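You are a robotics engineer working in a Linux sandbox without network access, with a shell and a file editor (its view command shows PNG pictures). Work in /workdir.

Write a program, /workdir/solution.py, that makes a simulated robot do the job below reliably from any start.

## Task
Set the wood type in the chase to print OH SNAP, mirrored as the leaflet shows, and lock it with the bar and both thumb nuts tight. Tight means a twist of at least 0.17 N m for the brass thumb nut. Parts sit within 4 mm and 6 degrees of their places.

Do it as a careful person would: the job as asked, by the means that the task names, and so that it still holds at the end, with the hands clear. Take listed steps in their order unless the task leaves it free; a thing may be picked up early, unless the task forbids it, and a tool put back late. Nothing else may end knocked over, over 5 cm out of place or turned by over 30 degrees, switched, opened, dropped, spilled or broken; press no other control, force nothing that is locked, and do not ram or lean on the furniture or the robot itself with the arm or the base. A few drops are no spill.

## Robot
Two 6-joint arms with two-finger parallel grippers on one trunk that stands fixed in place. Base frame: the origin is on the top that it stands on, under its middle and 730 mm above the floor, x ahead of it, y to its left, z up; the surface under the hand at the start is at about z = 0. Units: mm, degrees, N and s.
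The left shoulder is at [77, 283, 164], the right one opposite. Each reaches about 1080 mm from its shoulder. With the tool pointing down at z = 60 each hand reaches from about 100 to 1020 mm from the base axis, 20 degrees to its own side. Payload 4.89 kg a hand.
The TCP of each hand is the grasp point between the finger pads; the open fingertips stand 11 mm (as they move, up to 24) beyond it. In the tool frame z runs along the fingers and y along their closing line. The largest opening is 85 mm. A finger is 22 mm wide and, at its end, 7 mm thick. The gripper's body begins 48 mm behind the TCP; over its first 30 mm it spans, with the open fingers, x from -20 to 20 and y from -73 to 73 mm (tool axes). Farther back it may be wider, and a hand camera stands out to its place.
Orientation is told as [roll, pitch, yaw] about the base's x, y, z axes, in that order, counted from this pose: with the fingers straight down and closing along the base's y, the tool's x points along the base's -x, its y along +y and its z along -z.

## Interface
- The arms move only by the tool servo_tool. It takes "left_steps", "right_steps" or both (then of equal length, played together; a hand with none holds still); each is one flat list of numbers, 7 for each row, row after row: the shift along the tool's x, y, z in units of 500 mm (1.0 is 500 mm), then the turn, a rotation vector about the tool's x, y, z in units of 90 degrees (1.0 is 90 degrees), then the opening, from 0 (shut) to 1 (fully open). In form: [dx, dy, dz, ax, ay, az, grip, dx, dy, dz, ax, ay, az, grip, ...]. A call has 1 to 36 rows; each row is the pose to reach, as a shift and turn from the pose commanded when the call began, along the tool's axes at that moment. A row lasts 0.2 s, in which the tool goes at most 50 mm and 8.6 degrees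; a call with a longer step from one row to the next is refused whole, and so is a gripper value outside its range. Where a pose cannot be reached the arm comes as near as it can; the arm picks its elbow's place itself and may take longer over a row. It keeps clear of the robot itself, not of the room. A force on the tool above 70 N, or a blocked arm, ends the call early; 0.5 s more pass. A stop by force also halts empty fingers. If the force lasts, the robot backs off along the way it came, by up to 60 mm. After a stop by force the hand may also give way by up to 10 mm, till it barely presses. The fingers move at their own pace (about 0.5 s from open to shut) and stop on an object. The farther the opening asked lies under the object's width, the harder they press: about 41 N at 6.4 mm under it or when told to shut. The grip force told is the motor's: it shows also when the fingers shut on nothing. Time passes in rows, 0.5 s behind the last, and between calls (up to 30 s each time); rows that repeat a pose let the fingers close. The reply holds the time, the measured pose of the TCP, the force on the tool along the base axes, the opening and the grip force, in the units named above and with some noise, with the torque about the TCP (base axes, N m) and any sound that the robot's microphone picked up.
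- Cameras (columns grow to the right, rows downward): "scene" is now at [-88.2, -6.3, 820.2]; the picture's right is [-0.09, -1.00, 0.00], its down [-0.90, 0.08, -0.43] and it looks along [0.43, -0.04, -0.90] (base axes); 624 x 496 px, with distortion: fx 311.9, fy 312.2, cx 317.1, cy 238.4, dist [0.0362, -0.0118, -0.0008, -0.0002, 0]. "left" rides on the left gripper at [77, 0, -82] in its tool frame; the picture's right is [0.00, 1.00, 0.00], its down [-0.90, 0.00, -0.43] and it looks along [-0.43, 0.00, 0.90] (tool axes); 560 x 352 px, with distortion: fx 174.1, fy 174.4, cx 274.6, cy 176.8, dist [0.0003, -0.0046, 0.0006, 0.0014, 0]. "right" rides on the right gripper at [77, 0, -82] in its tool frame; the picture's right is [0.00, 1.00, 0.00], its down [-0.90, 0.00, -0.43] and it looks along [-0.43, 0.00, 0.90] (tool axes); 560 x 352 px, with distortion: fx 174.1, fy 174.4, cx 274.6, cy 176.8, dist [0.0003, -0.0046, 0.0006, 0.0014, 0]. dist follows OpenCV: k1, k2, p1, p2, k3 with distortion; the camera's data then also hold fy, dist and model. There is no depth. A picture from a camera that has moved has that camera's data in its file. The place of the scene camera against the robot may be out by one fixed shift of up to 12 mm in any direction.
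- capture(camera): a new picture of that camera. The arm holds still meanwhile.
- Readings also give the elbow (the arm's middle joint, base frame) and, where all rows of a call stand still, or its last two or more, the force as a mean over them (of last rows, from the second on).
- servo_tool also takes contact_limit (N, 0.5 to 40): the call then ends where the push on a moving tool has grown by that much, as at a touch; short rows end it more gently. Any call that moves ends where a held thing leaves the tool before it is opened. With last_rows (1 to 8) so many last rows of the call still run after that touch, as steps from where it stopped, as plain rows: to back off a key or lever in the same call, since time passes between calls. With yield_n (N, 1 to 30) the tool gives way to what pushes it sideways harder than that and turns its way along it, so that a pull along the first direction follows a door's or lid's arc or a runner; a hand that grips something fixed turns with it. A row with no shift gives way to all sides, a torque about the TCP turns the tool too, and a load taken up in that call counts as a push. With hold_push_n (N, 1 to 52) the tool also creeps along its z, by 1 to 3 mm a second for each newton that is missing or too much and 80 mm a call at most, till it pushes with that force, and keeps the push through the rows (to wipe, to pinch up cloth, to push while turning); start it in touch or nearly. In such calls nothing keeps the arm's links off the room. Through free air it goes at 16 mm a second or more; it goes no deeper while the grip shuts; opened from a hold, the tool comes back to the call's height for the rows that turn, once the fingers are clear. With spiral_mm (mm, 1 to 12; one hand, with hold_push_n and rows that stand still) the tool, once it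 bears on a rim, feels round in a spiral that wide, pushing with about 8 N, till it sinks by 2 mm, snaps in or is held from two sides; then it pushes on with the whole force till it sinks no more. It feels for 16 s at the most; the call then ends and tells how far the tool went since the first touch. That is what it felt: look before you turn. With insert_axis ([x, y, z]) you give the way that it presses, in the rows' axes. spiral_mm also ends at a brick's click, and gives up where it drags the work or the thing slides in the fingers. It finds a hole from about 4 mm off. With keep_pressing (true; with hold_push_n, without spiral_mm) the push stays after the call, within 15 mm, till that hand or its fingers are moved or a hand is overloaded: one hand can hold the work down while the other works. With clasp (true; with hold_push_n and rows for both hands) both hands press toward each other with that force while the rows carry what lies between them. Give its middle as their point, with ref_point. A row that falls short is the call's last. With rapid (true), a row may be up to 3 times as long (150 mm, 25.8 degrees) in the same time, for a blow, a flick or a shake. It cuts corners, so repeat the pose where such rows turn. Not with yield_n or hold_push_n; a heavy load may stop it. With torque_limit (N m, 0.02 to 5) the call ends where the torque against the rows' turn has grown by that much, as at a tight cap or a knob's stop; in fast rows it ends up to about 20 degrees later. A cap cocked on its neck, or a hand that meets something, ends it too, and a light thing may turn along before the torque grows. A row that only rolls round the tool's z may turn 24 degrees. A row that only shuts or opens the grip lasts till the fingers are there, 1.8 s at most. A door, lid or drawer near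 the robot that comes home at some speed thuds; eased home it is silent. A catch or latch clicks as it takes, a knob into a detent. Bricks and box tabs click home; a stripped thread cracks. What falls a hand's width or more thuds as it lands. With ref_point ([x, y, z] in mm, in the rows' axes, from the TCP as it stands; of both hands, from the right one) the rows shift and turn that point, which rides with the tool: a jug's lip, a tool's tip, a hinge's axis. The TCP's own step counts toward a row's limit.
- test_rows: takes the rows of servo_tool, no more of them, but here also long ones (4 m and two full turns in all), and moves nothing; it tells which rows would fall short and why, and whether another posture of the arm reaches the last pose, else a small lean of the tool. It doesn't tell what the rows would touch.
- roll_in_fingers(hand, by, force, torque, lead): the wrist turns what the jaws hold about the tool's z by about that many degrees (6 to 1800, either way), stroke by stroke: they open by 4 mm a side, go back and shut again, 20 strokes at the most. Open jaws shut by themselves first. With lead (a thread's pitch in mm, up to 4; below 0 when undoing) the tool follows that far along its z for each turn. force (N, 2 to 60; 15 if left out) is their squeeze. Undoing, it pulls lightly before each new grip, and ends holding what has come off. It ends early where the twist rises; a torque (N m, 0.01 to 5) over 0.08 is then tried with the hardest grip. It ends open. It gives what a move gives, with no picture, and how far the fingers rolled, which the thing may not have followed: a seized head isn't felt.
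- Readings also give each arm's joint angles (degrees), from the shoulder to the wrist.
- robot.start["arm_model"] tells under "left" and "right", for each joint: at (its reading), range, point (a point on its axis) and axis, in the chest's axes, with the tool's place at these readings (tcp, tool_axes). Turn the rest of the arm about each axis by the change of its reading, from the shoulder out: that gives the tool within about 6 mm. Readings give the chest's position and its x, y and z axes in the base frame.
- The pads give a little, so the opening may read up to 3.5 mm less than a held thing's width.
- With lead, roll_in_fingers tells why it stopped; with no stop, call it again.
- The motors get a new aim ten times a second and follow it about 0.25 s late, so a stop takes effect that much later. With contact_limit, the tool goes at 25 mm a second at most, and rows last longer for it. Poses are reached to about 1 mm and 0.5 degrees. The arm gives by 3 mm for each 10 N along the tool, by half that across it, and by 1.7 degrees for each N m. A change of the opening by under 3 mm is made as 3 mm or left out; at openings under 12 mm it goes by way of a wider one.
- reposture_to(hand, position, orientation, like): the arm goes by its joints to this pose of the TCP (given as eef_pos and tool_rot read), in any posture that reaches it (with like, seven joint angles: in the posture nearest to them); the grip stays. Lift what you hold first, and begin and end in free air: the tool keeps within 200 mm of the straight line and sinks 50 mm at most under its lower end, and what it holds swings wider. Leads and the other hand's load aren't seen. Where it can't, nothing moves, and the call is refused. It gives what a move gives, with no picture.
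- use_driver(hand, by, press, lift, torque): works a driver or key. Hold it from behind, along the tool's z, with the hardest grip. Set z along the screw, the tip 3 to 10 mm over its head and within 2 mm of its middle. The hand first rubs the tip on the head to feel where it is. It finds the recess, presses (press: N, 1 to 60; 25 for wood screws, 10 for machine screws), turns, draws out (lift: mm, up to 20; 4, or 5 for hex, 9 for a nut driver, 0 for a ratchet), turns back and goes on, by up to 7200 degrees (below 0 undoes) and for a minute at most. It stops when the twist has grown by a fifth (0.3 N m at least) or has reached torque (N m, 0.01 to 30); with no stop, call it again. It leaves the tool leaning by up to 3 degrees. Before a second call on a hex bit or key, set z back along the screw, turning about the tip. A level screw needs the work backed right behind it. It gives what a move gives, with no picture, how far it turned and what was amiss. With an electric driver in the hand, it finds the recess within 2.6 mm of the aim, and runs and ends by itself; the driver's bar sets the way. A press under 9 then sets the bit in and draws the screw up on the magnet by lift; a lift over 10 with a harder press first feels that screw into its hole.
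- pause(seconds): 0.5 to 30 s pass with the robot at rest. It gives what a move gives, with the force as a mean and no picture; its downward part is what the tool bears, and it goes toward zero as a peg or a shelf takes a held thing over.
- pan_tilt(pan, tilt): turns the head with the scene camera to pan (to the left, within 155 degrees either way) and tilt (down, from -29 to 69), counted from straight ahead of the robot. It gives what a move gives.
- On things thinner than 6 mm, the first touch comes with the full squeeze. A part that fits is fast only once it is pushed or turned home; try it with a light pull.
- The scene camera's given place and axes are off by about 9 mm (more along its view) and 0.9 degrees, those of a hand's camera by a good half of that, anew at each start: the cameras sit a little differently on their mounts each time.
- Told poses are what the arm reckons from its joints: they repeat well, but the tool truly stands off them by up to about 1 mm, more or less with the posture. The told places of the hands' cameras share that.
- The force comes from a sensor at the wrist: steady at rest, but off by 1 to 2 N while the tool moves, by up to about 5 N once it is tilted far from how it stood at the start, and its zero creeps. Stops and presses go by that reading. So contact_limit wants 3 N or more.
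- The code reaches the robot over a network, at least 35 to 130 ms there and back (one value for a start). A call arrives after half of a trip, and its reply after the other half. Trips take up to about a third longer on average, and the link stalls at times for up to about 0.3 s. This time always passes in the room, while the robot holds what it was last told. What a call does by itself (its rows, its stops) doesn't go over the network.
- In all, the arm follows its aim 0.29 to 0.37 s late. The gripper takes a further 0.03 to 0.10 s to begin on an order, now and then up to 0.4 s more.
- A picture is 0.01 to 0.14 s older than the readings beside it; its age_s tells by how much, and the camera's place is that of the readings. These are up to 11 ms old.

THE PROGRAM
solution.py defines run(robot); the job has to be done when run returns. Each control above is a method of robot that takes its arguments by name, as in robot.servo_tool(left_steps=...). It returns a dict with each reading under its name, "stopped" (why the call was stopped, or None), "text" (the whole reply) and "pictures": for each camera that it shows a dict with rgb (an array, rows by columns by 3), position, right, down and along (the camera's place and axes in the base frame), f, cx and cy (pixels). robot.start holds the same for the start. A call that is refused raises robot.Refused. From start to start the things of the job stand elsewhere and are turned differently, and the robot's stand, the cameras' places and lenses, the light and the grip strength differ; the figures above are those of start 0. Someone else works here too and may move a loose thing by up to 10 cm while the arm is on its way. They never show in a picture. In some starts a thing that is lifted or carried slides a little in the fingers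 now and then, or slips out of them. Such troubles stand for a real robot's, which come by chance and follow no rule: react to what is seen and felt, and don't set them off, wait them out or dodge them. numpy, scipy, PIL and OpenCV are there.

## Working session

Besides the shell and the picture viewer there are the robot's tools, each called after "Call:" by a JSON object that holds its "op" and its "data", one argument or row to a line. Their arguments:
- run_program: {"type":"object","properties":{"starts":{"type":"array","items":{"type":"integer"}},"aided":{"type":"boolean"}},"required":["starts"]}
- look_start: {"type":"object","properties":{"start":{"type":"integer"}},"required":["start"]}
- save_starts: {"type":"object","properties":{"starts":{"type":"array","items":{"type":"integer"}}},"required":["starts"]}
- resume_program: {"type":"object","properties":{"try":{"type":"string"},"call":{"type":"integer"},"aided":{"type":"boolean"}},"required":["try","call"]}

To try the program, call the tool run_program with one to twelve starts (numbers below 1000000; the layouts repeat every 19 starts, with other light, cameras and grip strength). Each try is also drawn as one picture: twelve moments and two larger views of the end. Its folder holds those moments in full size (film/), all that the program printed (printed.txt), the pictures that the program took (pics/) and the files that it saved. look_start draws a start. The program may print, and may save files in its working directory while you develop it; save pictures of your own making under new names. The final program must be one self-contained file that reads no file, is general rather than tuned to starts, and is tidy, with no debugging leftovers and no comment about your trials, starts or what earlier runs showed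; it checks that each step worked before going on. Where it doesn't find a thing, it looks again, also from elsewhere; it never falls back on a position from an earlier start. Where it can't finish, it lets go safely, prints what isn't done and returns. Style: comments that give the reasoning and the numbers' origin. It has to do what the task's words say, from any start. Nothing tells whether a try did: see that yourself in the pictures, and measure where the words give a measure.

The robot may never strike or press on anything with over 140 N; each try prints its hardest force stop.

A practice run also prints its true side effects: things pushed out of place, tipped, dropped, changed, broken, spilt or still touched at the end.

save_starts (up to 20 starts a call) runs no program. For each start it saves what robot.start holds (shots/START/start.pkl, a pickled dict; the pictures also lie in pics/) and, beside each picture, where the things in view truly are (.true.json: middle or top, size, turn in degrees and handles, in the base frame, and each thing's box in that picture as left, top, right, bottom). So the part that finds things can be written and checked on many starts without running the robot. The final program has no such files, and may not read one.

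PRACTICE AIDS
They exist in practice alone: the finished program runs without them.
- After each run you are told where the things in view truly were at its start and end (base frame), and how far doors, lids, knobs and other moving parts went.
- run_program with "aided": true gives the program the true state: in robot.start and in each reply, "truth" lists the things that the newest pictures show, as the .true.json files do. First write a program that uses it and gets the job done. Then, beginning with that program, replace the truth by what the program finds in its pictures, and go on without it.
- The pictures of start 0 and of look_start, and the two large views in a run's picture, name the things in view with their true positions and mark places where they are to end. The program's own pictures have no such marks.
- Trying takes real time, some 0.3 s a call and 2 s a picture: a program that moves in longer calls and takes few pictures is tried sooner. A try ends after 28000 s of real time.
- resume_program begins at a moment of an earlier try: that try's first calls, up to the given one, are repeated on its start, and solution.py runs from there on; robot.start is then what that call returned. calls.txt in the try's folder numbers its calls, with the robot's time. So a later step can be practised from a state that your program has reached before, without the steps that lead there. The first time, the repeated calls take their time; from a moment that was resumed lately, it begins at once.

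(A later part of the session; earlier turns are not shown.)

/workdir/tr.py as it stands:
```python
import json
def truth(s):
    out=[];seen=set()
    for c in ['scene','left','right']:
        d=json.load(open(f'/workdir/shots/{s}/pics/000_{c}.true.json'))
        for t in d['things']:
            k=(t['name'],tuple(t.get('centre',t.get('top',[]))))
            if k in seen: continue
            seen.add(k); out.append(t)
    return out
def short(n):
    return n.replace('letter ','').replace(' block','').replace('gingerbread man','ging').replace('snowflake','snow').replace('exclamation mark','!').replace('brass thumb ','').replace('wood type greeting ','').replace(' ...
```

```bash
cd /workdir && cat src/h_job.py
```

```text
# ------------------------------------------------------------------- the work

HOVER = 42                                 # the hand waits this far back from a grip
STEEPEST = 57                              # greatest lean of the tool
# How far past a part's middle the fingertips reach when it is set.  On a block they
# stay 13 mm over its foot, just clear of rails and spacer; on the bar they hold the
# upper half, because the type behind it stops them while the bar is high on the studs.
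PAST = {'spacer': 3.5, 'bar': 0.0, 'nut': 2.5, **dict.fromkeys(TYPE, -1.5)}
# The 22 mm fingers keep to the free side of a block, off its neighbour.
ASIDE_OF = {**dict.fromkeys(TYPE, -1.5), 'snowflake': 0, '!': -5}
TIGHT = 0.17                               # N m, as the task asks
PITCH, THREAD = 1.0, 5.8                   # M6; a nut's thread takes hold this far over its seat


def twins(thing):
    """The poses of a thing that cannot be told apart."""
    turns = range(0, 360, 10) if thing.name == 'nut' else (0, 180) if thing.name in HALF_TURN_ALIKE else (0,)
    T = thing.pose @ pose(turn=180 * X * (thing.name not in TYPE and thing.pose[2, 2] < 0))     # either face may be up
    return [T @ pose(turn=turn * Z) for turn in turns]


def grip_pose(shape, closing, approach, along, past):
    """The tool's pose in a part's axes."""
    width = 2 * shape.half @ np.abs(closing)
    return frame(np.cross(closing, approach), closing, approach, along * X + approach * (past - fingertip(width)))


def width_in(shape, grip):
    return 2 * shape.half @ np.abs(grip[:3, 1])


def setting_grips(shape):
    """(cost, grip) for the grips from above in which a part can go into the chase."""
    offsets = (0, -12, 12) if shape.long else (0,)
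    return [(abs(x), grip_pose(shape, s * Y, -Z, x + ASIDE_OF.get(shape.name, 0), PAST[shape.name]))
            for s in (1, -1) for x in offsets]


def all_grips(shape):
    """(cost, grip) across any pair of faces, from any side, deep or shallow."""
    for closing in (Y, -Y, Z, -Z, X, -X)[:6 if shape.name in TYPE else 4]:
        on_letter = shape.name in TYPE and closing[2] != 0
        for turn in range(0, 360, 15):
            approach = pose(turn=turn * closing)[:3, :3] @ (-Y if closing[2] else -Z)
            top = np.abs(approach) @ np.minimum(shape.half, 17)         # how much of it lies before its middle
            if shape.name == 'nut':        # being round, it meets the pads only on a line through its middle
                top = 12 if closing[2] else 5 * abs(approach[2])
            for past, x in itertools.product((3.5, 0, -4), (0, -20, 20, -40, 40) if shape.long else (0,)):
                if top + past > 4.5 and not (shape.long and abs(approach[0]) > 0.6):
                    yield 40 * on_letter + 2 * (3.5 - past) + abs(x) / 2, grip_pose(shape, closing, approach, x, past)


def release(T):
    """How far the jaws open to let go: only a little if one of them lies under the thing."""
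    return 4 if abs(T[2, 1]) > 0.5 else 9


def ways_to_rest(shape):
    """(cost, turn) for setting a part aside: upright if the grip allows.  A strip that stands on
    its side cannot be turned flat in one grip; let go 38 degrees short of flat, it falls flat."""
    if shape.name in TYPE:
        return [(0, 0 * X), (80, 90 * X), (80, -90 * X), (80, 90 * Y), (80, -90 * Y), (160, 180 * X)]
    return [(cost, (flat + s * turn) * X) for cost, turn in ((0, 0), (40, 38), (80, 90))
            for flat in (0, 180) for s in (1, -1)]


def awkwardness(spots, boxes):
    """Grows near other things, and within 380 mm of an arm's foot, where the arm is in its own way."""
    cramped = sum(np.maximum(0, 380 - norm(spots - [BASE[0], s * BASE[1], 0])) for s in (1, -1))
    return cramped / 4 - box_gaps(spots, boxes)


def free_shifts(outline, boxes, lengths):
    """Level shifts, all round, on whose way an outline meets no box and gets no deeper under an arm's foot."""
    shifts = np.array([length * pose(turn=turn * Z)[:3, 0] for turn, length in grid(range(0, 360, 15), lengths)])
    swept = outline + np.linspace(0, 1, 6)[:, None, None, None] * shifts[:, None]
    gaps = np.array([box_gaps(swept, boxes).min(-1), column_gaps(swept).min(-1)])
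    return shifts[(gaps.min(1) > np.minimum(gaps[:, 0], 2) - 1).all(0)]


class Job(Cell):
    """Picks the parts and sets them."""

    audited = True                         # False while what is set may have been disturbed
    setbacks = 0                           # in a row

    def opening_for(self, hand, thing, T, width):
        """The widest of a few openings with which the hand can come in to a pose, or None."""
        way = np.array([T @ pose(-back * Z) for back in (0, 10, 25, HOVER)])
        boxes = self.boxes(but=thing)
        if room_gaps(hand.side, way[:1], hand_points(round(width)), boxes)[0] > 1:
            for spare, room in ((18, 5), (12, 1.5), (8, 1.5)):
                points = hand_points(round(width + spare))
                sides = room_gaps(hand.side, way, points + [0, 0, 1.5 - room], boxes).min()
                if sides > room - 0.5 and room_gaps(hand.side, way, points, boxes).min() > 1:
                    return width + spare
        return None

    def reach(self, hand, poses):
        """The room that an arm has at each of some grip poses, and at its waiting pose."""
        rooms = self.parkings(hand, np.vstack([poses, poses @ pose(-HOVER * Z)]))[1]
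        return np.minimum(rooms[:, :len(poses)], rooms[:, len(poses):]).max(0)

    def choices(self, poses, costs, hands):
        """Go through (hand, number of a pose), the cheapest first.  Tight, twisted and far reaches cost extra,
        and so does what was tried before, so that a failure is not repeated for ever."""
        ranked, known = [], len(self.tried)
        for hand in hands if len(poses) else ():
            room = self.reach(hand, poses)
            total = (costs + 1.5 * (EASY_ROOM - room) + np.abs(posture(hand.side, poses)[0][:, 5]) / 30
                     - SIDES[hand.side] * poses[:, 1, 3] / 20 + 3 * (hand.heading is not None)
                     + 30 * self.staleness(hand, poses))
            ranked += [(total[k], hand, k) for k in np.nonzero(room > SELF_ROOM)[0]]
        for _, hand, k in sorted(ranked, key=lambda choice: choice[0]):
            if not self.staleness(hand, poses[k:k + 1], since=known)[0]:
                yield hand, k

    def pick_choices(self, thing, grips):
        """Go through (cost, pose of the thing, grip, ...), with a hand that can take it so and its opening."""
        poses = np.array([grip[1] @ grip[2] for grip in grips])
        for hand, k in self.choices(poses, np.array([grip[0] for grip in grips]), self.hands):
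            opening = self.opening_for(hand, thing, poses[k], width_in(thing.shape, grips[k][2]))
            if opening:
                yield (hand, opening, *grips[k][1:])

    def rests(self, thing, turn):
        """Poses in which a thing, turned as asked, stands free on the board and is easy to take again."""
        boxes = self.boxes(but=thing)[2:]
        spots = apply(self.board.pose, grid(range(-340, 341, 20), range(-90, 111, 20), [12]))
        spots = spots[np.argsort(norm(spots - thing.at) / 30 + awkwardness(spots, boxes))[:60:4]]
        rests = np.array([pose(spot, yaw * Z) @ pose(turn=turn) for spot in spots for yaw in range(0, 360, 30)])
        rests[:, 2, 3] = BOARD_TOP + thing.shape.depth(rests)
        rests = rests[box_gaps(apply(rests, thing.shape.edges[:, :3]), boxes).min(1) > 20]
        down = -pose(turn=turn)[2, :3]
        if thing.name in TYPE and abs(down[2]) < 0.5 and len(rests):
            # From its side it is stood up in a grip that slants at its letter.
            grips = [rests @ grip_pose(thing.shape, s * np.cross(down, Z), unit(down - Z), 0, 0) for s in (1, -1)]
            rests = rests[np.any([(self.reach(hand, T) >= EASY_ROOM)
                                  & (room_gaps(hand.side, T, hand_points(50), boxes) > 15)
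                                  & (room_gaps(hand.side, T @ pose(-HOVER * Z), hand_points(50), boxes) > 15)
                                  for hand in self.hands for T in grips], 0)]
        return rests

    def aside_poses(self, hand, thing, grip, rests):
        """Tool poses in which a thing so gripped comes to one of these rests, which come best first."""
        boxes, width = self.boxes(but=thing), round(width_in(thing.shape, grip))
        poses = rests @ grip
        for _, k in self.choices(poses, np.arange(len(poses)) / 5, [hand]):
            way = np.array([poses[k], shifted(poses[k], 35 * Z), poses[k] @ pose(-HOVER * Z)])
            hands = hand_points(width), hand_points(width + release(poses[k]))
            if min(room_gaps(hand.side, way, points, boxes[:2]).min() for points in hands) < -1:
                return                     # the hand would meet the board, here as anywhere
            if room_gaps(hand.side, way, hands[1], boxes[2:]).min() > 10:
                yield poses[k]

    def fetch(self, thing, place):
        """Take hold of a thing in a grip with which it can go straight to its place.  Returns the hand, or None."""
        goal = self.chase.pose @ place
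        grips = [(cost, T, grip) for T in twins(thing) for cost, grip in setting_grips(thing.shape)
                 if thing.sure and angle(T[:3, 2], Z) < 45]
        for hand, opening, T, grip in itertools.islice(self.pick_choices(thing, grips), 6):
            if self.reach(hand, (goal @ grip)[None])[0] > SELF_ROOM and self.pick(hand, thing, T, grip, opening):
                return hand
        return None

    def bring_out(self, thing):
        """Take a thing in whatever grip there is, and put it where it is easier to take."""
        grips, lies = [], twins(thing)[:18:2] if thing.name == 'nut' else twins(thing)[:1]
        for T, (cost, grip) in itertools.product(lies, all_grips(thing.shape)):
            if angle((T @ grip)[:3, 2], -Z) < STEEPEST and abs((T @ grip)[2, 1]) < 0.6:
                for rest_cost, turn in ways_to_rest(thing.shape):
                    leans = angle(np.array([T[:3], pose(turn=turn)[:3]]) @ grip[:, 2], -Z)
                    if leans[1] < STEEPEST:
                        grips.append((cost + rest_cost + (leans ** 2).sum() / 150, T, grip, turn))
        tries, rests = 0, functools.cache(lambda *turn: self.rests(thing, turn))
        for hand, opening, T, grip, turn in itertools.islice(self.pick_choices(thing, grips), 150):
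            if next(self.aside_poses(hand, thing, grip, rests(*turn)), None) is not None:
                log('aside', thing.name, hand.side, turn, 'lean', angle((T @ grip)[:3, 2], -Z), 'grip', grip[:3, 1], grip[:3, 2], grip[:3, 3], 'opening', opening)  # dbg
                if self.pick(hand, thing, T, grip, opening):
                    self.lift(hand, hand.aim @ pose(-HOVER * Z))
                    return self.set_aside(hand, turn)
                tries += 1
                if tries == 8:
                    break
        self.drag(thing)

    def drag(self, thing):
        """Where no grip fits, press the shut fingertips on a thing and draw it to a freer spot close by."""
        thing.doubt()
        boxes, height = self.boxes(but=thing), thing.shape.depth(thing.pose) * Z
        foot, outline = thing.at - height, apply(thing.pose, thing.shape.edges[:, :3])
        walls = [(T, half) for T, half in boxes if T[2, 3] + np.abs(T[2, :3]) @ half > foot[2] + 3]
        ways = free_shifts(outline, walls, (20, 40))
        ways = ways[box_gaps(foot + ways, boxes) < 3]      # not over an edge
        leans = np.array([0 * X] + [lean * axis for lean in (-45, -25, 25, 45) for axis in (X, Y)]).repeat(12, 0)
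        tips = np.array([tool_pose(thing.at + height, 30 * k, lean) for k, lean in enumerate(leans)])
        poses = tips @ pose(-fingertip(0) * Z)
        for way in ways[np.argsort(awkwardness(thing.at + ways, walls) + norm(ways) / 10)[:4]]:
            for hand, k in self.choices(poses, norm(leans), self.hands):
                # Leaning fingers touch with their edge, up to 8 mm sooner.
                path = np.array([shifted(poses[k], 8 * Z * leans[k].any() + t * way) for t in (0, 0.5, 1)])
                if (room_gaps(hand.side, path, hand_points(0), boxes).min() < 1.5
                        or self.reach(hand, path).min() <= SELF_ROOM):
                    continue
                self.tried.append((hand, poses[k]))
                hand.grip(40)              # still wide enough to see between
                if self.go(hand, shifted(poses[k], HOVER * Z), path) and hand.can_play(path):
                    self.last_look(hand, thing)
                    hand.grip(0)
                    hand.move(shifted(path[0], 8 * Z), step=5, contact_limit=6)
                    if hand.feel(shifted(poses[k], -5 * Z)):
                        hand.move(shifted(hand.aim, -1.5 * Z))          # the arm's give makes that 5 N
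                        start = hand.aim
                        hand.move(shifted(start, way), step=3, contact_limit=10)
                        log('dragged', thing.name, way, (hand.aim - start)[:3, 3], hand.force)  # dbg
                        if hand.force[2] > 1.5:                         # or else the fingertips have slid off
                            thing.pose = shifted(thing.pose, (hand.aim - start)[:3, 3] * [1, 1, 0])
                    hand.move(shifted(hand.aim, 20 * Z), step=5)
                    return self.draw_back(hand)
                self.open_wide(hand)
        raise Setback('no grip on the %s was found' % thing.name)

    def last_look(self, hand, thing):
        """Measure a thing from just above it, for it may have been moved since it was seen."""
        views, before, was_read = [self.look(hand, close=True)], thing.pose, thing.sure
        nudge(thing, views, grid(range(-8, 9, 2), range(-8, 9, 2), [0]), np.outer((-6, -3, 0, 3, 6), Z))
        share = fit(thing, views, (3, 3, 0.5, 0.7, 0.7, 3), (3, 2, 1.5, 1.5), self.boxes(but=thing)[3:])
        thing.score = edge_score(thing, views)  # dbg
        thing.share, thing.match, thing.lead = share, letter_match(thing, views), 0  # dbg
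        report('hover ' + hand.side, thing)  # dbg
        thing.doubt()                      # it is about to be touched
        if share < 0.25 or edge_score(thing, views) < 0 or (was_read and letter_match(thing, views) < 0.35):
            thing.pose = before
            raise Setback('the %s is not where it was' % thing.name)

    def pick(self, hand, thing, T, grip, opening):
        """Grip a thing that lies at the pose T.  False if the hand cannot get there."""
        self.tried.append((hand, T @ grip))
        hand.grip(opening)                 # beforehand, since wide fingers need more room by the robot's own feet
        if not (self.go(hand, T @ grip @ pose(-HOVER * Z), [T @ grip])
                and hand.can_play(blend(hand.side, hand.aim, [T @ grip], 10))):
            self.open_wide(hand)
            return False
< truncated lines 244-310 >
... block's edges, so there the case has to be clearer.
        margin = 0.05 if thing.shape.long else 0.1
        if max(shares) > share + margin and edge_score(best, views) > edge_score(thing, views):
            thing.pose, share = best.pose, max(shares)
        was = hand.grasp  # dbg
        hand.grasp = inv(hand.told) @ thing.pose
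        log('in hand', thing.name, 'share', shown, 'shift', hand.grasp[:3, 3] - was[:3, 3], 'turn', turn_of(hand.grasp @ inv(was)), 'grip', inv(hand.grasp)[:3, 3])  # dbg
        return views, share

    def open_wide(self, hand):
        """Take the fingers out of the camera's view, as far as there is room."""
        for opening in (FULL_GAP, 60):
            if room_gaps(hand.side, hand.aim[None], hand_points(opening), self.boxes())[0] > 5:
                return hand.grip(opening)

    def draw_back(self, hand):
        hand.move(hand.aim @ pose(-HOVER * Z), step=8)
        self.open_wide(hand)

    def let_go(self, hand):
        """Open and draw back; the thing is listed as loose till it is checked."""
        thing, width = hand.held, max(hand.held_width(), hand.gap - 9)
        thing.pose, hand.held = hand.told @ hand.grasp, None
        self.loose.append(thing)
        hand.grip(width + release(hand.aim))
        self.draw_back(hand)

    def set_aside(self, hand, turn=None):
        """Put the held thing down on a free spot of the board."""
        thing = hand.held
        self.sight(hand)
        grip = inv(hand.grasp)
        for rest in [turn] * (turn is not None) + [rest for _, rest in ways_to_rest(thing.shape)]:
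            if angle(pose(turn=rest)[:3, :3] @ grip[:3, 2], -Z) < STEEPEST + 8:
                for T in itertools.islice(self.aside_poses(hand, thing, grip, self.rests(thing, rest)), 4):
                    self.tried.append((hand, T))
                    if self.go(hand, shifted(T, 35 * Z), [T]):
                        hand.move(shifted(T, 8 * Z), step=5, contact_limit=8) or hand.feel(shifted(T, -1 * Z))
                        log('put aside', rest, hand.told[:3, 3], hand.force)  # dbg
                        return self.let_go(hand)
        raise Trouble('there is no room to put the %s down' % thing.name)

    def play_in_line(self, thing, place):
        """Shifts from a block's place at which to lower it, with room to spare, and at which to leave
        it, up against its right neighbour and the spacer.  The last of a line goes in the middle."""
        (x, y), left, right = place[:2, 3], -POCKET, POCKET
        for other in self.fixed:
            u, v, _ = apply(inv(self.chase.pose), other.at[None])[0]
            if other.name in TYPE and abs(v - y) < 10:
                left = max(left, u + other.shape.half[0]) if u < x else left
                right = min(right, u - other.shape.half[0]) if u > x else right
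        middle, snug = (left + right) / 2 - x, right - thing.shape.half[0] - x
        return (np.array([max(middle, snug - 2.2), -1.2 * (y < 0), 0]),
                np.array([max(middle, min(0, snug - 0.2)), 0.3 * (y < 0), 0]))

    def height(self, hand, place):
        """Of the held part over its place."""
        return (inv(self.chase.pose) @ hand.aim @ hand.grasp)[2, 3] - place[2, 3]

    def seat(self, hand, place):
        """Lower the held part into its place; where it meets something, look again and shift a little."""
        thing = hand.held
        name, foot = thing.name, place[2, 3] - thing.shape.half[2]
        rise = (RAIL if name == 'spacer' else 2 * FACE) + 4 - foot      # clears all that is round it
        spare, home = self.play_in_line(thing, place) if name in TYPE else (0 * Z, 0 * Z)

        def tool(shift):
            return self.chase.pose @ shifted(place, shift) @ inv(hand.grasp)

        def askew():
            """Whether it has swung or slid so far that the fingers would not fit in with it."""
            return angle(tool(spare)[:3, 2], -Z) > 10 or abs(inv(hand.grasp)[0, 3]) > 25

        height = functools.partial(self.height, hand, place)
        self.lift(hand, hand.aim @ pose(-HOVER * Z))
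        if not self.go(hand, tool(spare + (rise + 12) * Z), [tool(spare)]):
            raise Setback('there is no way to the chase with the %s' % name)
        for shift in ((0, 0), (0, 0), (-0.8, 0), (0.8, 0), (0, -0.8), (0, 0.8)):
            # A part that has slid in the fingers may hang lower than is thought, so look from higher first.
            if height() > rise + 6:
                self.sight(hand)
            if askew():
                break
            hand.move(tool(spare + rise * Z))
            views, share = self.sight(hand)
            if askew() or (share < 0.4 and not self.setbacks):
                break
            self.follow_chase(views, [thing])
            way = spare + [*shift, 0]
            tip = inv(self.chase.pose) @ tool(way) @ [0, 0, fingertip(hand.gap), 1]
            # How low to go, and how high a touch still shows it to be in: the bar stops where the
            # fingers would meet the type and slides the rest; the nut rests where its thread starts.
            low = {'bar': 2 * FACE + 0.7 - tip[2], 'nut': THREAD - 1.5, 'spacer': -1}.get(name, 1.2)
            high = {'bar': low + 1.5, 'nut': THREAD + 2}.get(name, 5)
            hand.move(tool(way + (rise - 1.5) * Z))
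            met = hand.feel(tool(way + low * Z))
            log('down', name, shift, 'met', met, 'height', height(), 'low', low, hand.force, 'spare', spare, 'home', home)  # dbg
            if height() < high:
                if name in TYPE:
                    hand.move(tool(home + (way - spare) * (home == spare) + (height() + 0.5 * met) * Z), step=1)
                    hand.feel(shifted(hand.aim, -(height() + 1.2) * Z))
                return
            hand.move(shifted(hand.aim, (rise - height()) * Z))
        raise Setback('the %s did not go in' % name)

    def is_tight(self, hand):
        """Whether the nut stands the twist asked, felt degree by degree up to a little over that.
        The zero is read while the jaws are open, because shutting them on the knurl twists it too."""
        zero, most = hand.torque[2], 0
        hand.grip(hand.held_width() - 10)
        start = hand.aim
        for turn in range(1, 8):
            hand.play([start @ pose(turn=turn * Z)] * 3)
            most = max(most, hand.torque[2] - zero)
            if most > TIGHT + 0.05:
                break
        hand.grip(hand.held_width() + 9)
        log('twist', turn, most)  # dbg
        return most > TIGHT + 0.025        # the sensor's noise is about 0.01 N m

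    def screw(self, hand, place):
        """Run the nut down the stud and tighten it; one that binds or spins is backed off again."""
        start, height = hand.aim, functools.partial(self.height, hand, place)
        for _ in range(6):                 # six turns are needed, and one call gives three at most
            stopped = hand.roll(360 * np.clip(height() + 1.5, 1, 4) / PITCH, force=15, torque=1.45 * TIGHT, lead=PITCH)
            # The strokes make the hand wander, and the loose chase with it; from the old spot the next draw it back.
            # The hand also sinks faster than the nut, and fingertips that rubbed on the bar would feign a twist.
            back = 0 * Z if stopped else (start - hand.aim)[:3, 3] * [1, 1, 0]
            hand.move(shifted(hand.aim, back + max(0, -height()) * Z))
            if stopped and height() > THREAD - 2:
                break
            if stopped and self.is_tight(hand):
                return
        for _ in range(4):
            if hand.roll(-1440, force=40, lead=-PITCH) or height() > THREAD + 1:
                break
        if hand.holds():
            hand.grip(hand.held_width() - 10)
        raise Setback('the nut did not run down its stud')

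    def sits(self, thing, place, views):
        """Whether the views show a thing in its place, with a margin on the 4 mm and 6 degrees allowed."""
        goal = self.chase.pose @ place
        seen = Thing(thing.shape, goal)
        share = fit(seen, views, (2, 2, 2, 1.2, 1.2, 3), (4, 3, 2, 1.5, 1.5),
                    [other.box() for other in self.fixed if other is not thing])
        off = inv(goal) @ seen.pose
        log('CHECK', thing.name, share, edge_score(seen, views), off[:3, 3], turn_of(off), letter_match(seen, views))  # dbg
        if share > 0.45 and norm(off[:3, 3]) < 3 and norm(turn_of(off)) < 4.5 and not letter_match(seen, views) < 0.6:
            thing.pose = seen.pose
            return True
        return False

    def count_as_set(self, thing, place):
        self.loose.remove(thing)
        self.fixed.append(thing)
        thing.sure, thing.place = True, place

    def check(self, thing, place, views):
        """Count a loose thing as set if it sits in its place in these views, or else in two more."""
        for _ in range(2):
            if views:
                self.follow_chase(views, [thing])
                if self.sits(thing, place, views):
                    self.count_as_set(thing, place)
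                    return True
            views = self.views_of((self.chase.pose @ place)[:3, 3], 2)
        return False

    def audit(self):
        """Look over all that is set; what has been knocked out of its place counts as loose again."""
        views = self.views_of(self.chase.at, 2)
        self.follow_chase(views)
        names = [thing.name for thing in self.fixed]
        # The spacer is hidden among the type, and bar and nuts cannot stir once a nut is tight.
        held_fast = {'spacer'} if len(names) > 1 else set()
        held_fast |= {'bar', 'nut'} if 'nut' in names else set()
        for thing in [thing for thing in self.fixed if thing.name not in held_fast]:
            if not (self.sits(thing, thing.place, views) or self.sits(thing, thing.place, self.views_of(thing.at, 2))):
                self.fixed.remove(thing)
                self.loose.append(thing)
                self.inspect(thing)
        self.audited = True

    def recover(self):
        """Free the hands after a setback."""
        for hand in self.hands:
            if hand.held:
                hand.grip(hand.opening)    # gives empty fingers time to shut
                if hand.holds():
                    self.lift(hand, shifted(hand.aim, max(0, 105 - hand.aim[2, 3]) * Z))
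                    self.set_aside(hand)
                else:                      # look for it first right under where it was lost
                    thing = hand.held
                    self.let_go(hand)
                    self.audited &= not self.chase.covers(thing.at, 30 + thing.shape.half[0])
                    thing.pose[2, 3] = BOARD_TOP + thing.shape.half[2]
                    self.find_dropped(thing)
            elif hand.heading is None and self.room(hand, hand.aim[None])[0] < 8:
                self.draw_back(hand)

    def on_stud(self, thing, place):
        """Whether a thing is a nut that has got as far as the thread of this place's stud."""
        off = thing.at - (self.chase.pose @ place)[:3, 3]
        return thing.name == 'nut' and norm(off[:2]) < 4 and off[2] < THREAD + 2

    def lock(self, hand, place):
        """Tighten the held nut.  That it stands the twist at its seat's height proves more than a picture could."""
        nut = hand.held
        self.screw(hand, place)
        self.let_go(hand)
        self.count_as_set(nut, place)

    def advance(self, name, place):
        """Do the next thing that brings a part nearer to its place."""
        thing = self.locate(name)
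        strays = [other for other in [thing] + self.loose
                  if self.chase.covers(other.at, 0) and (other.sure or other.score > 30)]
        begun = [other for other in strays if self.on_stud(other, place)]
        if begun:                          # pulling at it would lift the chase, so go on with it
            nut, seat = begun[0], self.chase.pose @ place
            nut.pose, nut.sure = shifted(seat, (nut.at - seat[:3, 3]) * Z), True
            hand = self.fetch(nut, place)
            if hand:
                self.lock(hand, place)
        elif strays:                       # what lies in the chase but not in its place has to come out first
            self.audited = False
            if strays[0] is not thing or name == 'nut' or not self.check(thing, place, []):
                self.bring_out(max(strays, key=lambda stray: stray.at[2]))
        elif not self.audited:
            self.audit()
        elif self.setbacks % 4 == 3:       # perhaps it only lies badly
            self.drag(thing)
        else:
            hand = self.fetch(thing, place)
            if hand is None:
                return self.bring_out(thing)
            self.seat(hand, place)
            if name == 'nut':
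                self.lock(hand, place)
            else:
                self.let_go(hand)
                if not self.check(thing, place, [self.look(hand)]):
                    raise Setback('the %s does not sit in its place' % name)
            # All the type is proofed once more before it is locked, and again at the end.
            self.audited = name != '!' and bool(self.left_to_do())

    def left_to_do(self):
        return [(name, place) for name, place in STEPS if not any(thing.place is place for thing in self.fixed)]

    def work(self):
        attempts = collections.Counter()
        while self.left_to_do() or not self.audited:
            name, place = (self.left_to_do() or STEPS[-1:])[0]
            attempts[id(place)] += 1
            if attempts[id(place)] > 20:
                raise Trouble('the %s could not be set' % name)
            try:
                if not self.chase:
                    self.wake()
                self.recover()
                mark('step ' + name, self)  # dbg
                if self.left_to_do():
                    self.advance(name, place)
                else:
                    self.audit()
                self.setbacks = 0
            except (Setback, self.robot.Refused) as setback:
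                print('Trying again:', setback)
                self.surveyed, self.setbacks = False, self.setbacks + 1
                log('SETBACK', setback)  # dbg

    def rest(self):
        """Put down whatever is still held and take both hands away.  Each is tried twice,
        since one arm may be in the other's way."""
        for tidy in 2 * [self.recover] + [functools.partial(self.park, hand) for hand in 2 * self.hands]:
            with contextlib.suppress(Setback, Trouble, self.robot.Refused):
                tidy()


def run(robot):
    job = Job(robot)
    try:
        job.work()
        print('The type is set and locked.')
    except Exception as trouble:           # whatever it is, nothing may be left hanging in the fingers
        log(_tb.format_exc())  # dbg
        undone = [name for name, _ in job.left_to_do()] or ['the last check']
        print('Stopped, because %s. Not done: %s.' % (trouble, ', '.join(undone)))
    job.rest()
```

```bash
cd /workdir && sed -n 240,315p src/h_job.py
```

```text
        if not (self.go(hand, T @ grip @ pose(-HOVER * Z), [T @ grip])
                and hand.can_play(blend(hand.side, hand.aim, [T @ grip], 10))):
            self.open_wide(hand)
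            return False
        thing.pose, was_read = T, thing.sure
        self.last_look(hand, thing)
        goal, width = thing.pose @ grip, width_in(thing.shape, grip)
        hand.move(goal @ pose(-22 * Z)) or hand.move(goal, step=2.5, contact_limit=6)
        if norm(hand.aim[:3, 3] - goal[:3, 3]) > 2.5:
            raise Setback('the fingers met something beside the %s' % thing.name)
        hand.grip(width - 10)
        log('gripped', hand.gap, width, hand.force)  # dbg
        # The pads give up to 3.5 mm; an unread block may be of another width than thought.
        if not -4.5 < hand.gap - width < 1.5 + 4 * (not was_read):
            hand.grip(opening)
            raise Setback('the %s was not gripped' % thing.name)
        self.loose.remove(thing)
        # The jaws have centred it and turned it square to them.
        grasp = inv(hand.told) @ thing.pose
        squaring = np.degrees(np.cross(grasp[:3, :3] @ grip[:3, 1], Y))
        hand.held, hand.grasp = thing, pose(grasp[:3, 3] * [1, 0, 1], squaring) @ shifted(grasp, -grasp[:3, 3])
        return True

    def ways_out(self, hand):
        """Level shifts to make before the held thing is raised: none, unless it lies under an arm's foot."""
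        load, boxes = apply(hand.aim @ hand.grasp, hand.held.shape.edges[:, :3]), self.boxes()
        if column_gaps(load).min() > 10:
            return [0 * Z]
        shifts = free_shifts(load + 3 * Z, boxes, range(5, 70, 5))
        costs = norm(shifts) + 10 * np.maximum(0, 10 - column_gaps(load + shifts[:, None]).min(1))
        ways = []
        for shift in shifts[np.argsort(costs)]:
            path = np.array([shifted(hand.aim, 3 * Z + t * shift) for t in (0, 0.5, 1)])
            gaps = room_gaps(hand.side, path, hand_points(round(hand.gap)), boxes)
            if len(ways) < 3 and gaps.min() > min(gaps[0], 2) - 1 and all(angle(shift, way) > 25 for way in ways):
                ways.append(shift)
        return ways + [0 * Z]

    def lift(self, hand, goal):
        """Raise the held thing.  One that is caught is put back: no part weighs 2 N, and 9 N tip the whole chase."""
        name, start = hand.held.name, hand.aim
        for way in self.ways_out(hand):
            stops = [shifted(start, 3 * Z), shifted(start, 3 * Z + way)] * int(way.any()) + [shifted(goal, way)]
            if way.any(): log('way out', way)  # dbg
            if not any(hand.move(stop, step=5, contact_limit=6) for stop in stops):
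                return
            hand.move(start, step=2.5, contact_limit=6)
        self.let_go(hand)
        raise Setback('the %s did not come up' % name)

    def sight(self, hand):
        """Measure how the part sits in the fingers, where it may have slid or swung.
        Returns the view, and the share of the part's edges that it bears out."""
        thing, axes = hand.held, hand.told[:3, :3]
        if not hand.holds():
            raise Setback('the %s slipped out' % thing.name)
        views = [self.look(hand, 0, close=True)]
        thing.pose = hand.told @ hand.grasp
        # One camera shows depth only weakly, so try several, down to the fingers' very tips.
        guesses = [Thing(thing.shape, shifted(thing.pose, depth * axes[:, 2])) for depth in (0, 4, 8)]
        for guess in guesses:
            nudge(guess, views, grid(range(-9, 10), [0], (-1.5, 0, 1.5)) @ axes.T,
                  np.outer(range(-24, 25, 3), axes[:, 1]))
        if thing.shape.long:               # a strip can slide most of its length and still be held
            half = thing.shape.half[0]
            guesses += [Thing(thing.shape, thing.pose @ pose(x * X)) for x in np.arange(-half, half, 4)]
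        share, *shares = [fit(guess, views, (2, 0.3, 1.2, 0.2, 2.5, 0.2), (3, 2, 1.5, 1.5, 1.5), axes=axes)
                          for guess in [thing] + guesses]
        best = guesses[np.argmax(shares)]
        shown = np.array([share, max(shares)])  # dbg
        # The type below can pass for a block's edges, so there the case has to be clearer.
        margin = 0.05 if thing.shape.long else 0.1
        if max(shares) > share + margin and edge_score(best, views) > edge_score(thing, views):
            thing.pose, share = best.pose, max(shares)
        was = hand.grasp  # dbg
        hand.grasp = inv(hand.told) @ thing.pose
```

```bash
cd /workdir && cat src/d_vision.py && cat dv.py dl.py lg.py build.sh
```

```text
# ---------------------------------------------------------------------- vision

def sample(image, uv, how=cv2.INTER_LINEAR):
    """Image values at a 2-D array of pixel positions."""
    uv = uv.astype(np.float32)
    return cv2.remap(image, uv[..., 0], uv[..., 1], how, borderMode=cv2.BORDER_REPLICATE)


def blur(image, sigma):
    return cv2.GaussianBlur(image, (0, 0), sigma)


class View:
    """One picture, the camera's pose, and which pixels the robot itself hides."""

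    def __init__(self, picture, hand=None, links=(), margin=4):
        self.rgb, self.hand, self.links = np.asarray(picture['rgb']), hand, links
        self.logs = np.log(blur(self.rgb.astype(np.float32), 0.5) + 4)
        self.focal = np.array([picture['f'], picture.get('fy', picture['f'])])
        self.centre = np.array([picture['cx'], picture['cy']])
        self.dist = picture.get('dist', np.zeros(5))
        self.size = np.array(self.rgb.shape[1::-1])
        # A hand camera's pose is reckoned from the TCP, so that what is seen
        # and what is commanded share one frame.
        self.tool, self.gap = (hand.told, hand.gap) if hand else (None, None)
        self.fixed = frame(picture['right'], picture['down'], picture['along'], picture['position'])
        self.mask(margin)

    @property
    def pose(self):
        return self.tool @ CAMERA @ self.hand.mount if self.hand else self.fixed

    @property
    def eye(self):
        return self.pose[:3, 3]

    def project(self, points):
        """Pixels of points (..., 3); points behind or far beside the lens land far outside."""
        T = self.pose
        q = (points - T[:3, 3]) @ T[:3, :3]
        xy = q[..., :2] / np.maximum(q[..., 2:], 1e-3)
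        xy = xy * np.minimum(1, 2.4 / np.maximum(norm(xy), 1e-9))[..., None]
        x, y = xy[..., 0], xy[..., 1]
        r2 = x * x + y * y
        k1, k2, p1, p2, k3 = self.dist
        gain = 1 + r2 * (k1 + r2 * (k2 + r2 * k3))
        uv = np.stack([x * gain + 2 * p1 * x * y + p2 * (r2 + 2 * x * x),
                       y * gain + p1 * (r2 + 2 * y * y) + 2 * p2 * x * y], -1)
        return uv * self.focal + self.centre

    def mask(self, margin):
        """Mark the robot's own hand (grown by margin pixels), links and mast."""
        hidden = np.zeros(self.size[::-1], np.uint8)

        def cover(points):
            cv2.fillConvexPoly(hidden, cv2.convexHull(self.project(points).astype(np.int32)), 1)

        if self.hand:
            for piece in hand_hulls(self.gap)[:-2]:
                cover(apply(self.tool, piece))
            hidden[:] = cv2.dilate(hidden, np.ones((2 * margin + 1,) * 2, np.uint8))
        ball = unit(grid(*[(-1, -0.4, 0.4, 1)] * 3))
        for (a, b), radius in self.links:
            for t in np.linspace(0, 1, int(norm(b - a) / 30) + 2):
                middle = a + t * (b - a)
                if (middle - self.eye) @ self.pose[:3, 2] > 0.5 * radius:
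                    cover(middle + ball * (radius + 12))
        self.hidden = hidden > 0

    def shows(self, uv):
        inside = ((uv > 4) & (uv < self.size - 5)).all(-1)
        u, v = np.moveaxis(np.clip(uv, 0, self.size - 1).astype(int), -1, 0)
        return inside & ~self.hidden[v, u]

    def tints(self, uv):
        """log(red / green) and log(green / blue), which shadows hardly change."""
        return -np.diff(sample(self.logs, uv), axis=-1)

    def woodiness(self, uv):
        """High on type wood, low on a letter, which is darker or, where it glints, greyer."""
        return sample(self.logs, uv) @ np.float32([1, 1, -1])


RIDGE, FOOT, MARK = range(3)
# What makes each material stand out: type wood and brass are yellower than table
# and board, the spacer is redder, and steel is neither warm nor blue.
YELLOW, RED, GREY = (lambda t: t[..., 1]), (lambda t: t[..., 0]), (lambda t: -np.abs(t.sum(-1) + 0.03))


class Shape:
    """A rigid thing as short pieces of edge, each between two faces.  A RIDGE is seen
    if either face is, a FOOT only if both are, and a MARK (the outline of a letter
    or hole) if the first is.  size is a ridge's rounding or a letter's relief."""

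    def __init__(self, name, size, tint=YELLOW):
        self.name, self.half, self.tint = name, np.array(size) / 2, tint
        self.long = size[0] > 60           # a strip, unlike blocks and nuts
        self.edges = np.zeros((0, 12))     # place, two normals, kind, size, length
        self.letter = None                 # of a block: a picture of its face
        self.solids = []                   # (low, high) boxes that hide edges behind them

    def line(self, a, b, first, second, kind=RIDGE, size=0.0, spacing=3.0):
        a, b = np.array(a, float), np.array(b, float)
        n = max(1, round(norm(b - a) / spacing))
        places = a + np.outer((np.arange(n) + 0.7) / (n + 0.4), b - a)
        rest = [*first, *second, kind, size, norm(b - a) / n]
        self.edges = np.vstack([self.edges, np.hstack([places, np.tile(rest, (n, 1))])])

    def box(self, low, high, **options):
        ends, axes = np.array([low, high], float), np.eye(3)
        for k, (i, j) in enumerate([(1, 2), (0, 2), (0, 1)]):
            for s, t in itertools.product((0, 1), repeat=2):
                a = ends[0].copy()
                a[i], a[j] = ends[s, i], ends[t, j]
                self.line(a, a + axes[k] * (ends[1] - ends[0]),
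                          axes[i] * (2 * s - 1), axes[j] * (2 * t - 1), **options)

    def outline(self, points, z, face=1, **options):
        """A closed outline in a face that looks up (1) or down (-1); the solid is to its left."""
        for a, b in zip(points, np.roll(points, -1, 0)):
            self.line([*a, z], [*b, z], face * Z, unit(np.cross([*(b - a), 0], Z)), **options)

    def ring(self, x, radius, z, n, **options):
        """A circle in the top or bottom face, as n tangents."""
        t = np.arange(n) * 2 * np.pi / n
        points = radius / np.cos(np.pi / n) * np.column_stack([np.cos(t), np.sin(t)]) + [x, 0]
        self.outline(points, z, np.sign(z), spacing=np.inf, **options)

    def depth(self, poses):
        """How far the shape reaches below its middle."""
        return -apply(poses, self.edges[:, :3])[..., 2].min(-1) + poses[..., 2, 3]

    def seen_from(self, eyes):
        """For eyes (..., 3) in the shape's axes: where each piece appears, the way out
        across it, its apparent length (0 if unseen), and whether it is on the contour."""
        place, first, second = self.edges[:, 0:3], self.edges[:, 3:6], self.edges[:, 6:9]
        kind, size = self.edges[:, 9:11].T
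        ridge, mark = kind == RIDGE, kind == MARK
        ray = unit(eyes[..., None, :] - place)
        a, b = (ray * first).sum(-1), (ray * second).sum(-1)
        across = np.cross(np.cross(first, second), ray)
        length = norm(across) * self.edges[:, 11]
        across = unit(across)
        across *= np.sign((across * (second + ridge[:, None] * first)).sum(-1))[..., None]
        seen = np.where(ridge, np.maximum(a, b) > 0.1, (a > 0.2) & (mark | (b > 0)))
        contour = ridge & (np.minimum(a, b) < 0.1)
        rounded = np.where(contour[..., None], across, unit(first + second)) - first - second
        # A letter's wall is as dark as its face, so where the wall shows, its foot is the outline.
        inset = np.where(ridge[:, None], rounded, -first * (b > 0)[..., None])
        return place + size[:, None] * inset, across, length * seen, contour


class Thing:
    """A shape at a pose; sure once the pictures leave no doubt what it is."""

    def __init__(self, shape, T):
        self.shape, self.name, self.pose = shape, shape.name, T
        self.sure, self.inspected, self.score = False, False, 0.0
        self.place = None                  # where it belongs in the chase, once it is set

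    def doubt(self):
        self.sure = self.inspected = False

    @property
    def at(self):
        return self.pose[:3, 3]

    def upright_type(self):
        return self.shape.letter is not None and self.pose[2, 2] > 0.7

    def box(self):
        return self.pose, self.shape.half

    def covers(self, cells, margin):
        """Which cells lie under the thing, or within margin of it."""
        return box_gaps(cells * [1, 1, 0] + self.at * Z, [self.box()]) < margin


def behind(points, eye, low, high):
    """Which points a box (a little shrunk, so as to spare its own edges) hides from the eye."""
    way = eye - points + 1e-9
    a, b = (low + 0.5 - points) / way, (high - 0.5 - points) / way
    enter, leave = np.minimum(a, b).max(-1), np.maximum(a, b).min(-1)
    return (enter < leave) & (leave > 0) & (enter < 1)


def visible_edges(thing, view, others=()):
    """The thing's edge pieces in the picture: place and way across in space,
    pixel, normal, pixels per mm across."""
    eye = apply(inv(thing.pose), view.eye[None])[0]
    place, across, length, _ = thing.shape.seen_from(eye)
    seen = length > 0
    for low, high in thing.shape.solids:
        seen &= ~behind(place, eye, low, high)
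    along = np.cross(thing.shape.edges[:, 3:6], thing.shape.edges[:, 6:9]) @ thing.pose[:3, :3].T
    place, across = apply(thing.pose, place), across @ thing.pose[:3, :3].T
    for T, half in others:
        local = apply(inv(T), np.vstack([place, view.eye]))
        seen &= ~behind(local[:-1], local[-1], -half - 2, half + 2)
    uv, ahead, aside = view.project(np.stack([place, place + 0.1 * along, place + 0.1 * across]))
    normal = unit((ahead - uv) @ [[0, 1], [-1, 0]])
    scale = ((aside - uv) * normal).sum(-1) * 10
    normal *= np.sign(scale)[:, None]
    seen &= view.shows(uv) & (np.abs(scale) > 0.1)
    return [a[seen] for a in (place, across, uv, normal, np.abs(scale))]


def nearest_edges(image, uv, normal, reach):
    """Offset along each normal to the strongest colour step close by, and its strength."""
    t = np.arange(-reach - 1, reach + 1.1, 0.5)
    line = uv[:, None] + normal[:, None] * t[:, None]
    beside = (normal @ [[0, 1], [-1, 0]])[:, None]
    profile = sum(sample(image, line + k * beside, cv2.INTER_CUBIC).astype(float) for k in (-1, 0, 1)) / 3
    step = norm(profile[:, 2:] - profile[:, :-2]) / (profile.mean((1, 2))[:, None] + 30)
    t = t[1:-1]
    best = np.clip((step * np.exp(-0.5 * (t / reach) ** 2)).argmax(1), 1, len(t) - 2)
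    before, peak, after = (step[np.arange(len(uv)), best + k] for k in (-1, 0, 1))
    fine = np.clip(0.5 * (before - after) / np.minimum(before - 2 * peak + after, -1e-9), -1, 1)
    return t[best] + 0.5 * fine, np.where(peak >= np.maximum(before, after), peak, 0)


def fit(thing, views, spread, reaches=(4, 3, 2, 1.5, 1.5), others=(), mount=None, axes=None):
    """Move a thing (and, if given, the camera mount of a hand) till its edges lie on
    those in the pictures.  spread says how far it may be from where it stands, as
    three shifts and three turns along axes (the base's by default).
    Returns the share of its edges that were found within 0.8 pixel."""
    axes = np.eye(3) if axes is None else axes
    prior = np.r_[spread, MOUNT_SPREAD if mount else [1e-6] * 6] ** -2.0
    moved, share = np.zeros(12), 0.0
    for reach in reaches:
        rows, offsets, strengths = [], [], []
        for view in views:
            place, across, uv, normal, scale = visible_edges(thing, view, others)
            if len(uv):
                offset, strength = nearest_edges(view.rgb, uv, normal, reach)
                lens = view.pose[:3, :3]
                rows.append(scale[:, None] * np.hstack([
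                    across @ axes, np.radians(np.cross(place - thing.at, across)) @ axes,
                    -across @ lens, -np.radians(np.cross(place - view.eye, across)) @ lens]))
                offsets.append(offset)
                strengths.append(strength)
        if not rows:
            return 0.0
        J, offset, strength = np.vstack(rows), np.concatenate(offsets), np.concatenate(strengths)
        trust = np.clip((strength - 0.03) / 0.1, 0, 1)     # grain alone makes steps of about 0.03
        step = np.zeros(12)
        for width in (reach / 2, reach / 3, reach / 4, reach / 4):
            weight = trust / (1 + ((offset - J @ step) / width) ** 2)
            step = np.linalg.solve((J.T * weight) @ J + np.diag(prior), (J.T * weight) @ offset - prior * moved)
        moved += step
        thing.pose = pose(thing.at + axes @ step[:3], axes @ step[3:6]) @ shifted(thing.pose, -thing.at)
        if mount:
            mount.mount = mount.mount @ pose(step[6:9], step[9:])
        share = np.mean((trust > 0.2) & (np.abs(offset - J @ step) < 0.8))
    return share


import os;os.environ['OMP_NUM_THREADS']='1'
import glob as _g
for _f in sorted(_g.glob('/workdir/src/*.py')): exec(compile(open(_f).read(),_f,'exec'))
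exec(compile(open("/workdir/dev_head.py").read(),"dev_head","exec"))
from dl import *
from tr import short
import time,sys
cv2.setNumThreads(1)
np.set_printoptions(suppress=True,precision=2,linewidth=200)
RUNS=['006_start2']+['007_start%d'%k for k in (19,1,3,4,5,6,7,8,9)]
class FR:
    def __init__(s,r): s.start=r
def views_of(run,links=True):
    C,T=load(run);H={s:Hand(FR(C[0]['read']),s) for s in SIDES};V=[]
    for c in C:
        for h in H.values(): h.read(c['read'])
        arms=[(e,r) for h in H.values() for e,r in zip(h.arm()[:3 if h.side==c['side'] else 12],RADII)]+list(zip(MAST,MAST_RADII)) if links else []
        v=View(c['pic'],H.get(c['side']),arms);v.tag=c['tag'] or ('',);v.side=c['side'];v.call=c['call'];v.file=c['file'];V.append(v)
    return V,H,T
def draw(view,things,s=3,crop=None,held=False,mask=False):
    im=view.rgb.copy()
    if mask: im[view.hidden]=im[view.hidden]//2+np.array([0,60,0],'u1')
    im=cv2.resize(im,None,fx=s,fy=s,interpolation=cv2.INTER_CUBIC)
    for t in things:
        uv=visible_edges(t,view)[2]
        for a in uv: cv2.circle(im,tuple(((a+.5)*s-.5).round().astype(int)),1 if s>2 else 0,(0,255,0),-1)
    if crop is not None:
        u,v=(view.project(np.array(crop[0],float))*s).astype(int);k=crop[1]*s
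        u=np.clip(u,0,im.shape[1]);v=np.clip(v,0,im.shape[0]);im=np.pad(im,((k,k),(k,k),(0,0)))[v:v+2*k,u:u+2*k]
    return im
def canon(n):
    n=short(n); return {'ging':'gingerbread man','snow':'snowflake'}.get(n,n.upper() if len(n)==1 else n)
def setup(run):
    M=pickle.load(open('/workdir/mounts.pkl','rb'))
    V,H,T=views_of(run);c=[t for t in T if 'chase' in t['name']][0]['centre']
    for s,h in H.items(): h.mount=M[run,s]
    for v in V[1:]: v.mask(4)
    chase=Thing(CHASE,pose((c[0],c[1],21),(0,0,-90)));board=Thing(BOARD,pose((c[0]-25,c[1],11),(0,0,-90)))
    return V,H,T,board,chase
def compare(things,T,c):
    T=[x for x in T if any(w in x['name'] for w in('block','nut','spacer','bar')) and abs(x['centre'][1]-c[1])<500];used=set();out=[]
    for t in things:
        k=min(range(len(T)),key=lambda k:norm(np.array(T[k]['centre'])-t.at));x=T[k];d=np.array(x['centre'])-t.at;n=canon(x['name'])
        tilt=angle(t.pose[:3,2],Z)
        if t.shape.name not in TYPE: tilt=min(tilt,180-tilt)
        yaw=np.degrees(np.arctan2(t.pose[1,0],t.pose[0,0]));dy=wrap(yaw-x['yaw'])
        if n in HALF_TURN_ALIKE: dy=wrap(2*dy)/2
        if n=='nut' or x['tilt']>60: dy=0
        if norm(d)<15: used.add(k)
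        ok=norm(d)<3.5 and n==t.shape.name and abs(tilt-x['tilt'])<5 and abs(dy)<6
        out.append((ok and t.sure,'%s %s->%s at %s d %s tilt %d/%d dyaw %d score %.0f lead %.0f sure %d share %.2f match %.2f'%('ok ' if ok else 'BAD',n[:5],t.shape.name[:5],t.at.round(),d.round(1),tilt,x['tilt'],dy,t.score,t.lead,t.sure,t.share,t.match)))
    for k,x in enumerate(T):
        if k not in used: out.append((False,'MISSED %s %s'%(x['name'],x['centre'])))
    return out
import pickle,glob,numpy as np
from PIL import Image
def load(run):
    """captures of a run: dicts with side, read (last readings), pic (with rgb), tag, call"""
    L=pickle.load(open(f'/workdir/runs/{run}/log.pkl','rb'))
    files=[f for f in sorted(glob.glob(f'/workdir/runs/{run}/pics/*.png'),key=lambda f:int(f.split('/')[-1].split('_')[0])) if '/000_' not in f]
    out=[];last=L[0][2];tag=();k=0;truth=None;call=0
    for name,kw,r in L[1:]:
        if name=='tag':
            tag=kw
            if kw[0]=='truth': truth=kw[1]
            continue
        call+=1
        if 'left_eef_pos' in r: last=r
        for cam,p in r.get('pictures',{}).items():
            p=dict(p);assert cam in files[k],(cam,files[k]);p['rgb']=np.array(Image.open(files[k]).convert('RGB'));k+=1
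            out.append(dict(side=cam,read=last,pic=p,tag=tag,call=call,file=files[k-1]));tag=()
    return out,truth
def sheet(ims,out,cols,scale=1):
    import cv2
    ims=[cv2.resize(i,None,fx=scale,fy=scale,interpolation=cv2.INTER_AREA if scale<1 else cv2.INTER_CUBIC) if scale!=1 else i for i in ims]
    h=max(i.shape[0] for i in ims);w=max(i.shape[1] for i in ims);W=np.zeros((h*((len(ims)+cols-1)//cols),w*cols,3),'u1')
    for k,i in enumerate(ims):
        if i.ndim==2: i=np.dstack([i]*3)
        W[h*(k//cols):h*(k//cols)+i.shape[0],w*(k%cols):w*(k%cols)+i.shape[1]]=i
    Image.fromarray(W).save(out)
import sys,re
# lg.py run [from-regex] [to-regex] : condensed log
L=[l for l in open('/workdir/runs/%s/dbg.txt'%sys.argv[1]).read().split('\n') if l.startswith('[') or l.startswith('stopped') or l.startswith('fingers rolled') or 'Trouble' in l or 'Error' in l]
a=next((k for k,l in enumerate(L) if re.search(sys.argv[2],l)),0) if len(sys.argv)>2 else 0
b=next((k for k,l in enumerate(L) if k>a and re.search(sys.argv[3],l)),len(L)) if len(sys.argv)>3 else len(L)
for l in L[a:b]:
    l=re.sub(r'stopped in row (\d+) \(\w+ hand\): the force on the tool changed by as much as was asked.*got','touch row \\1',l)
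    print(re.sub(r' +',' ',l)[:230])
#!/bin/bash
# ./build.sh [final | extra.py]
cd /workdir
if [ "$1" = final ]; then cat src/*.py | grep -v '# dbg$' > solution.py
else cat src/*.py dev_head.py $1 > solution.py; fi
python -c "import ast;ast.parse(open('solution.py').read())"
```

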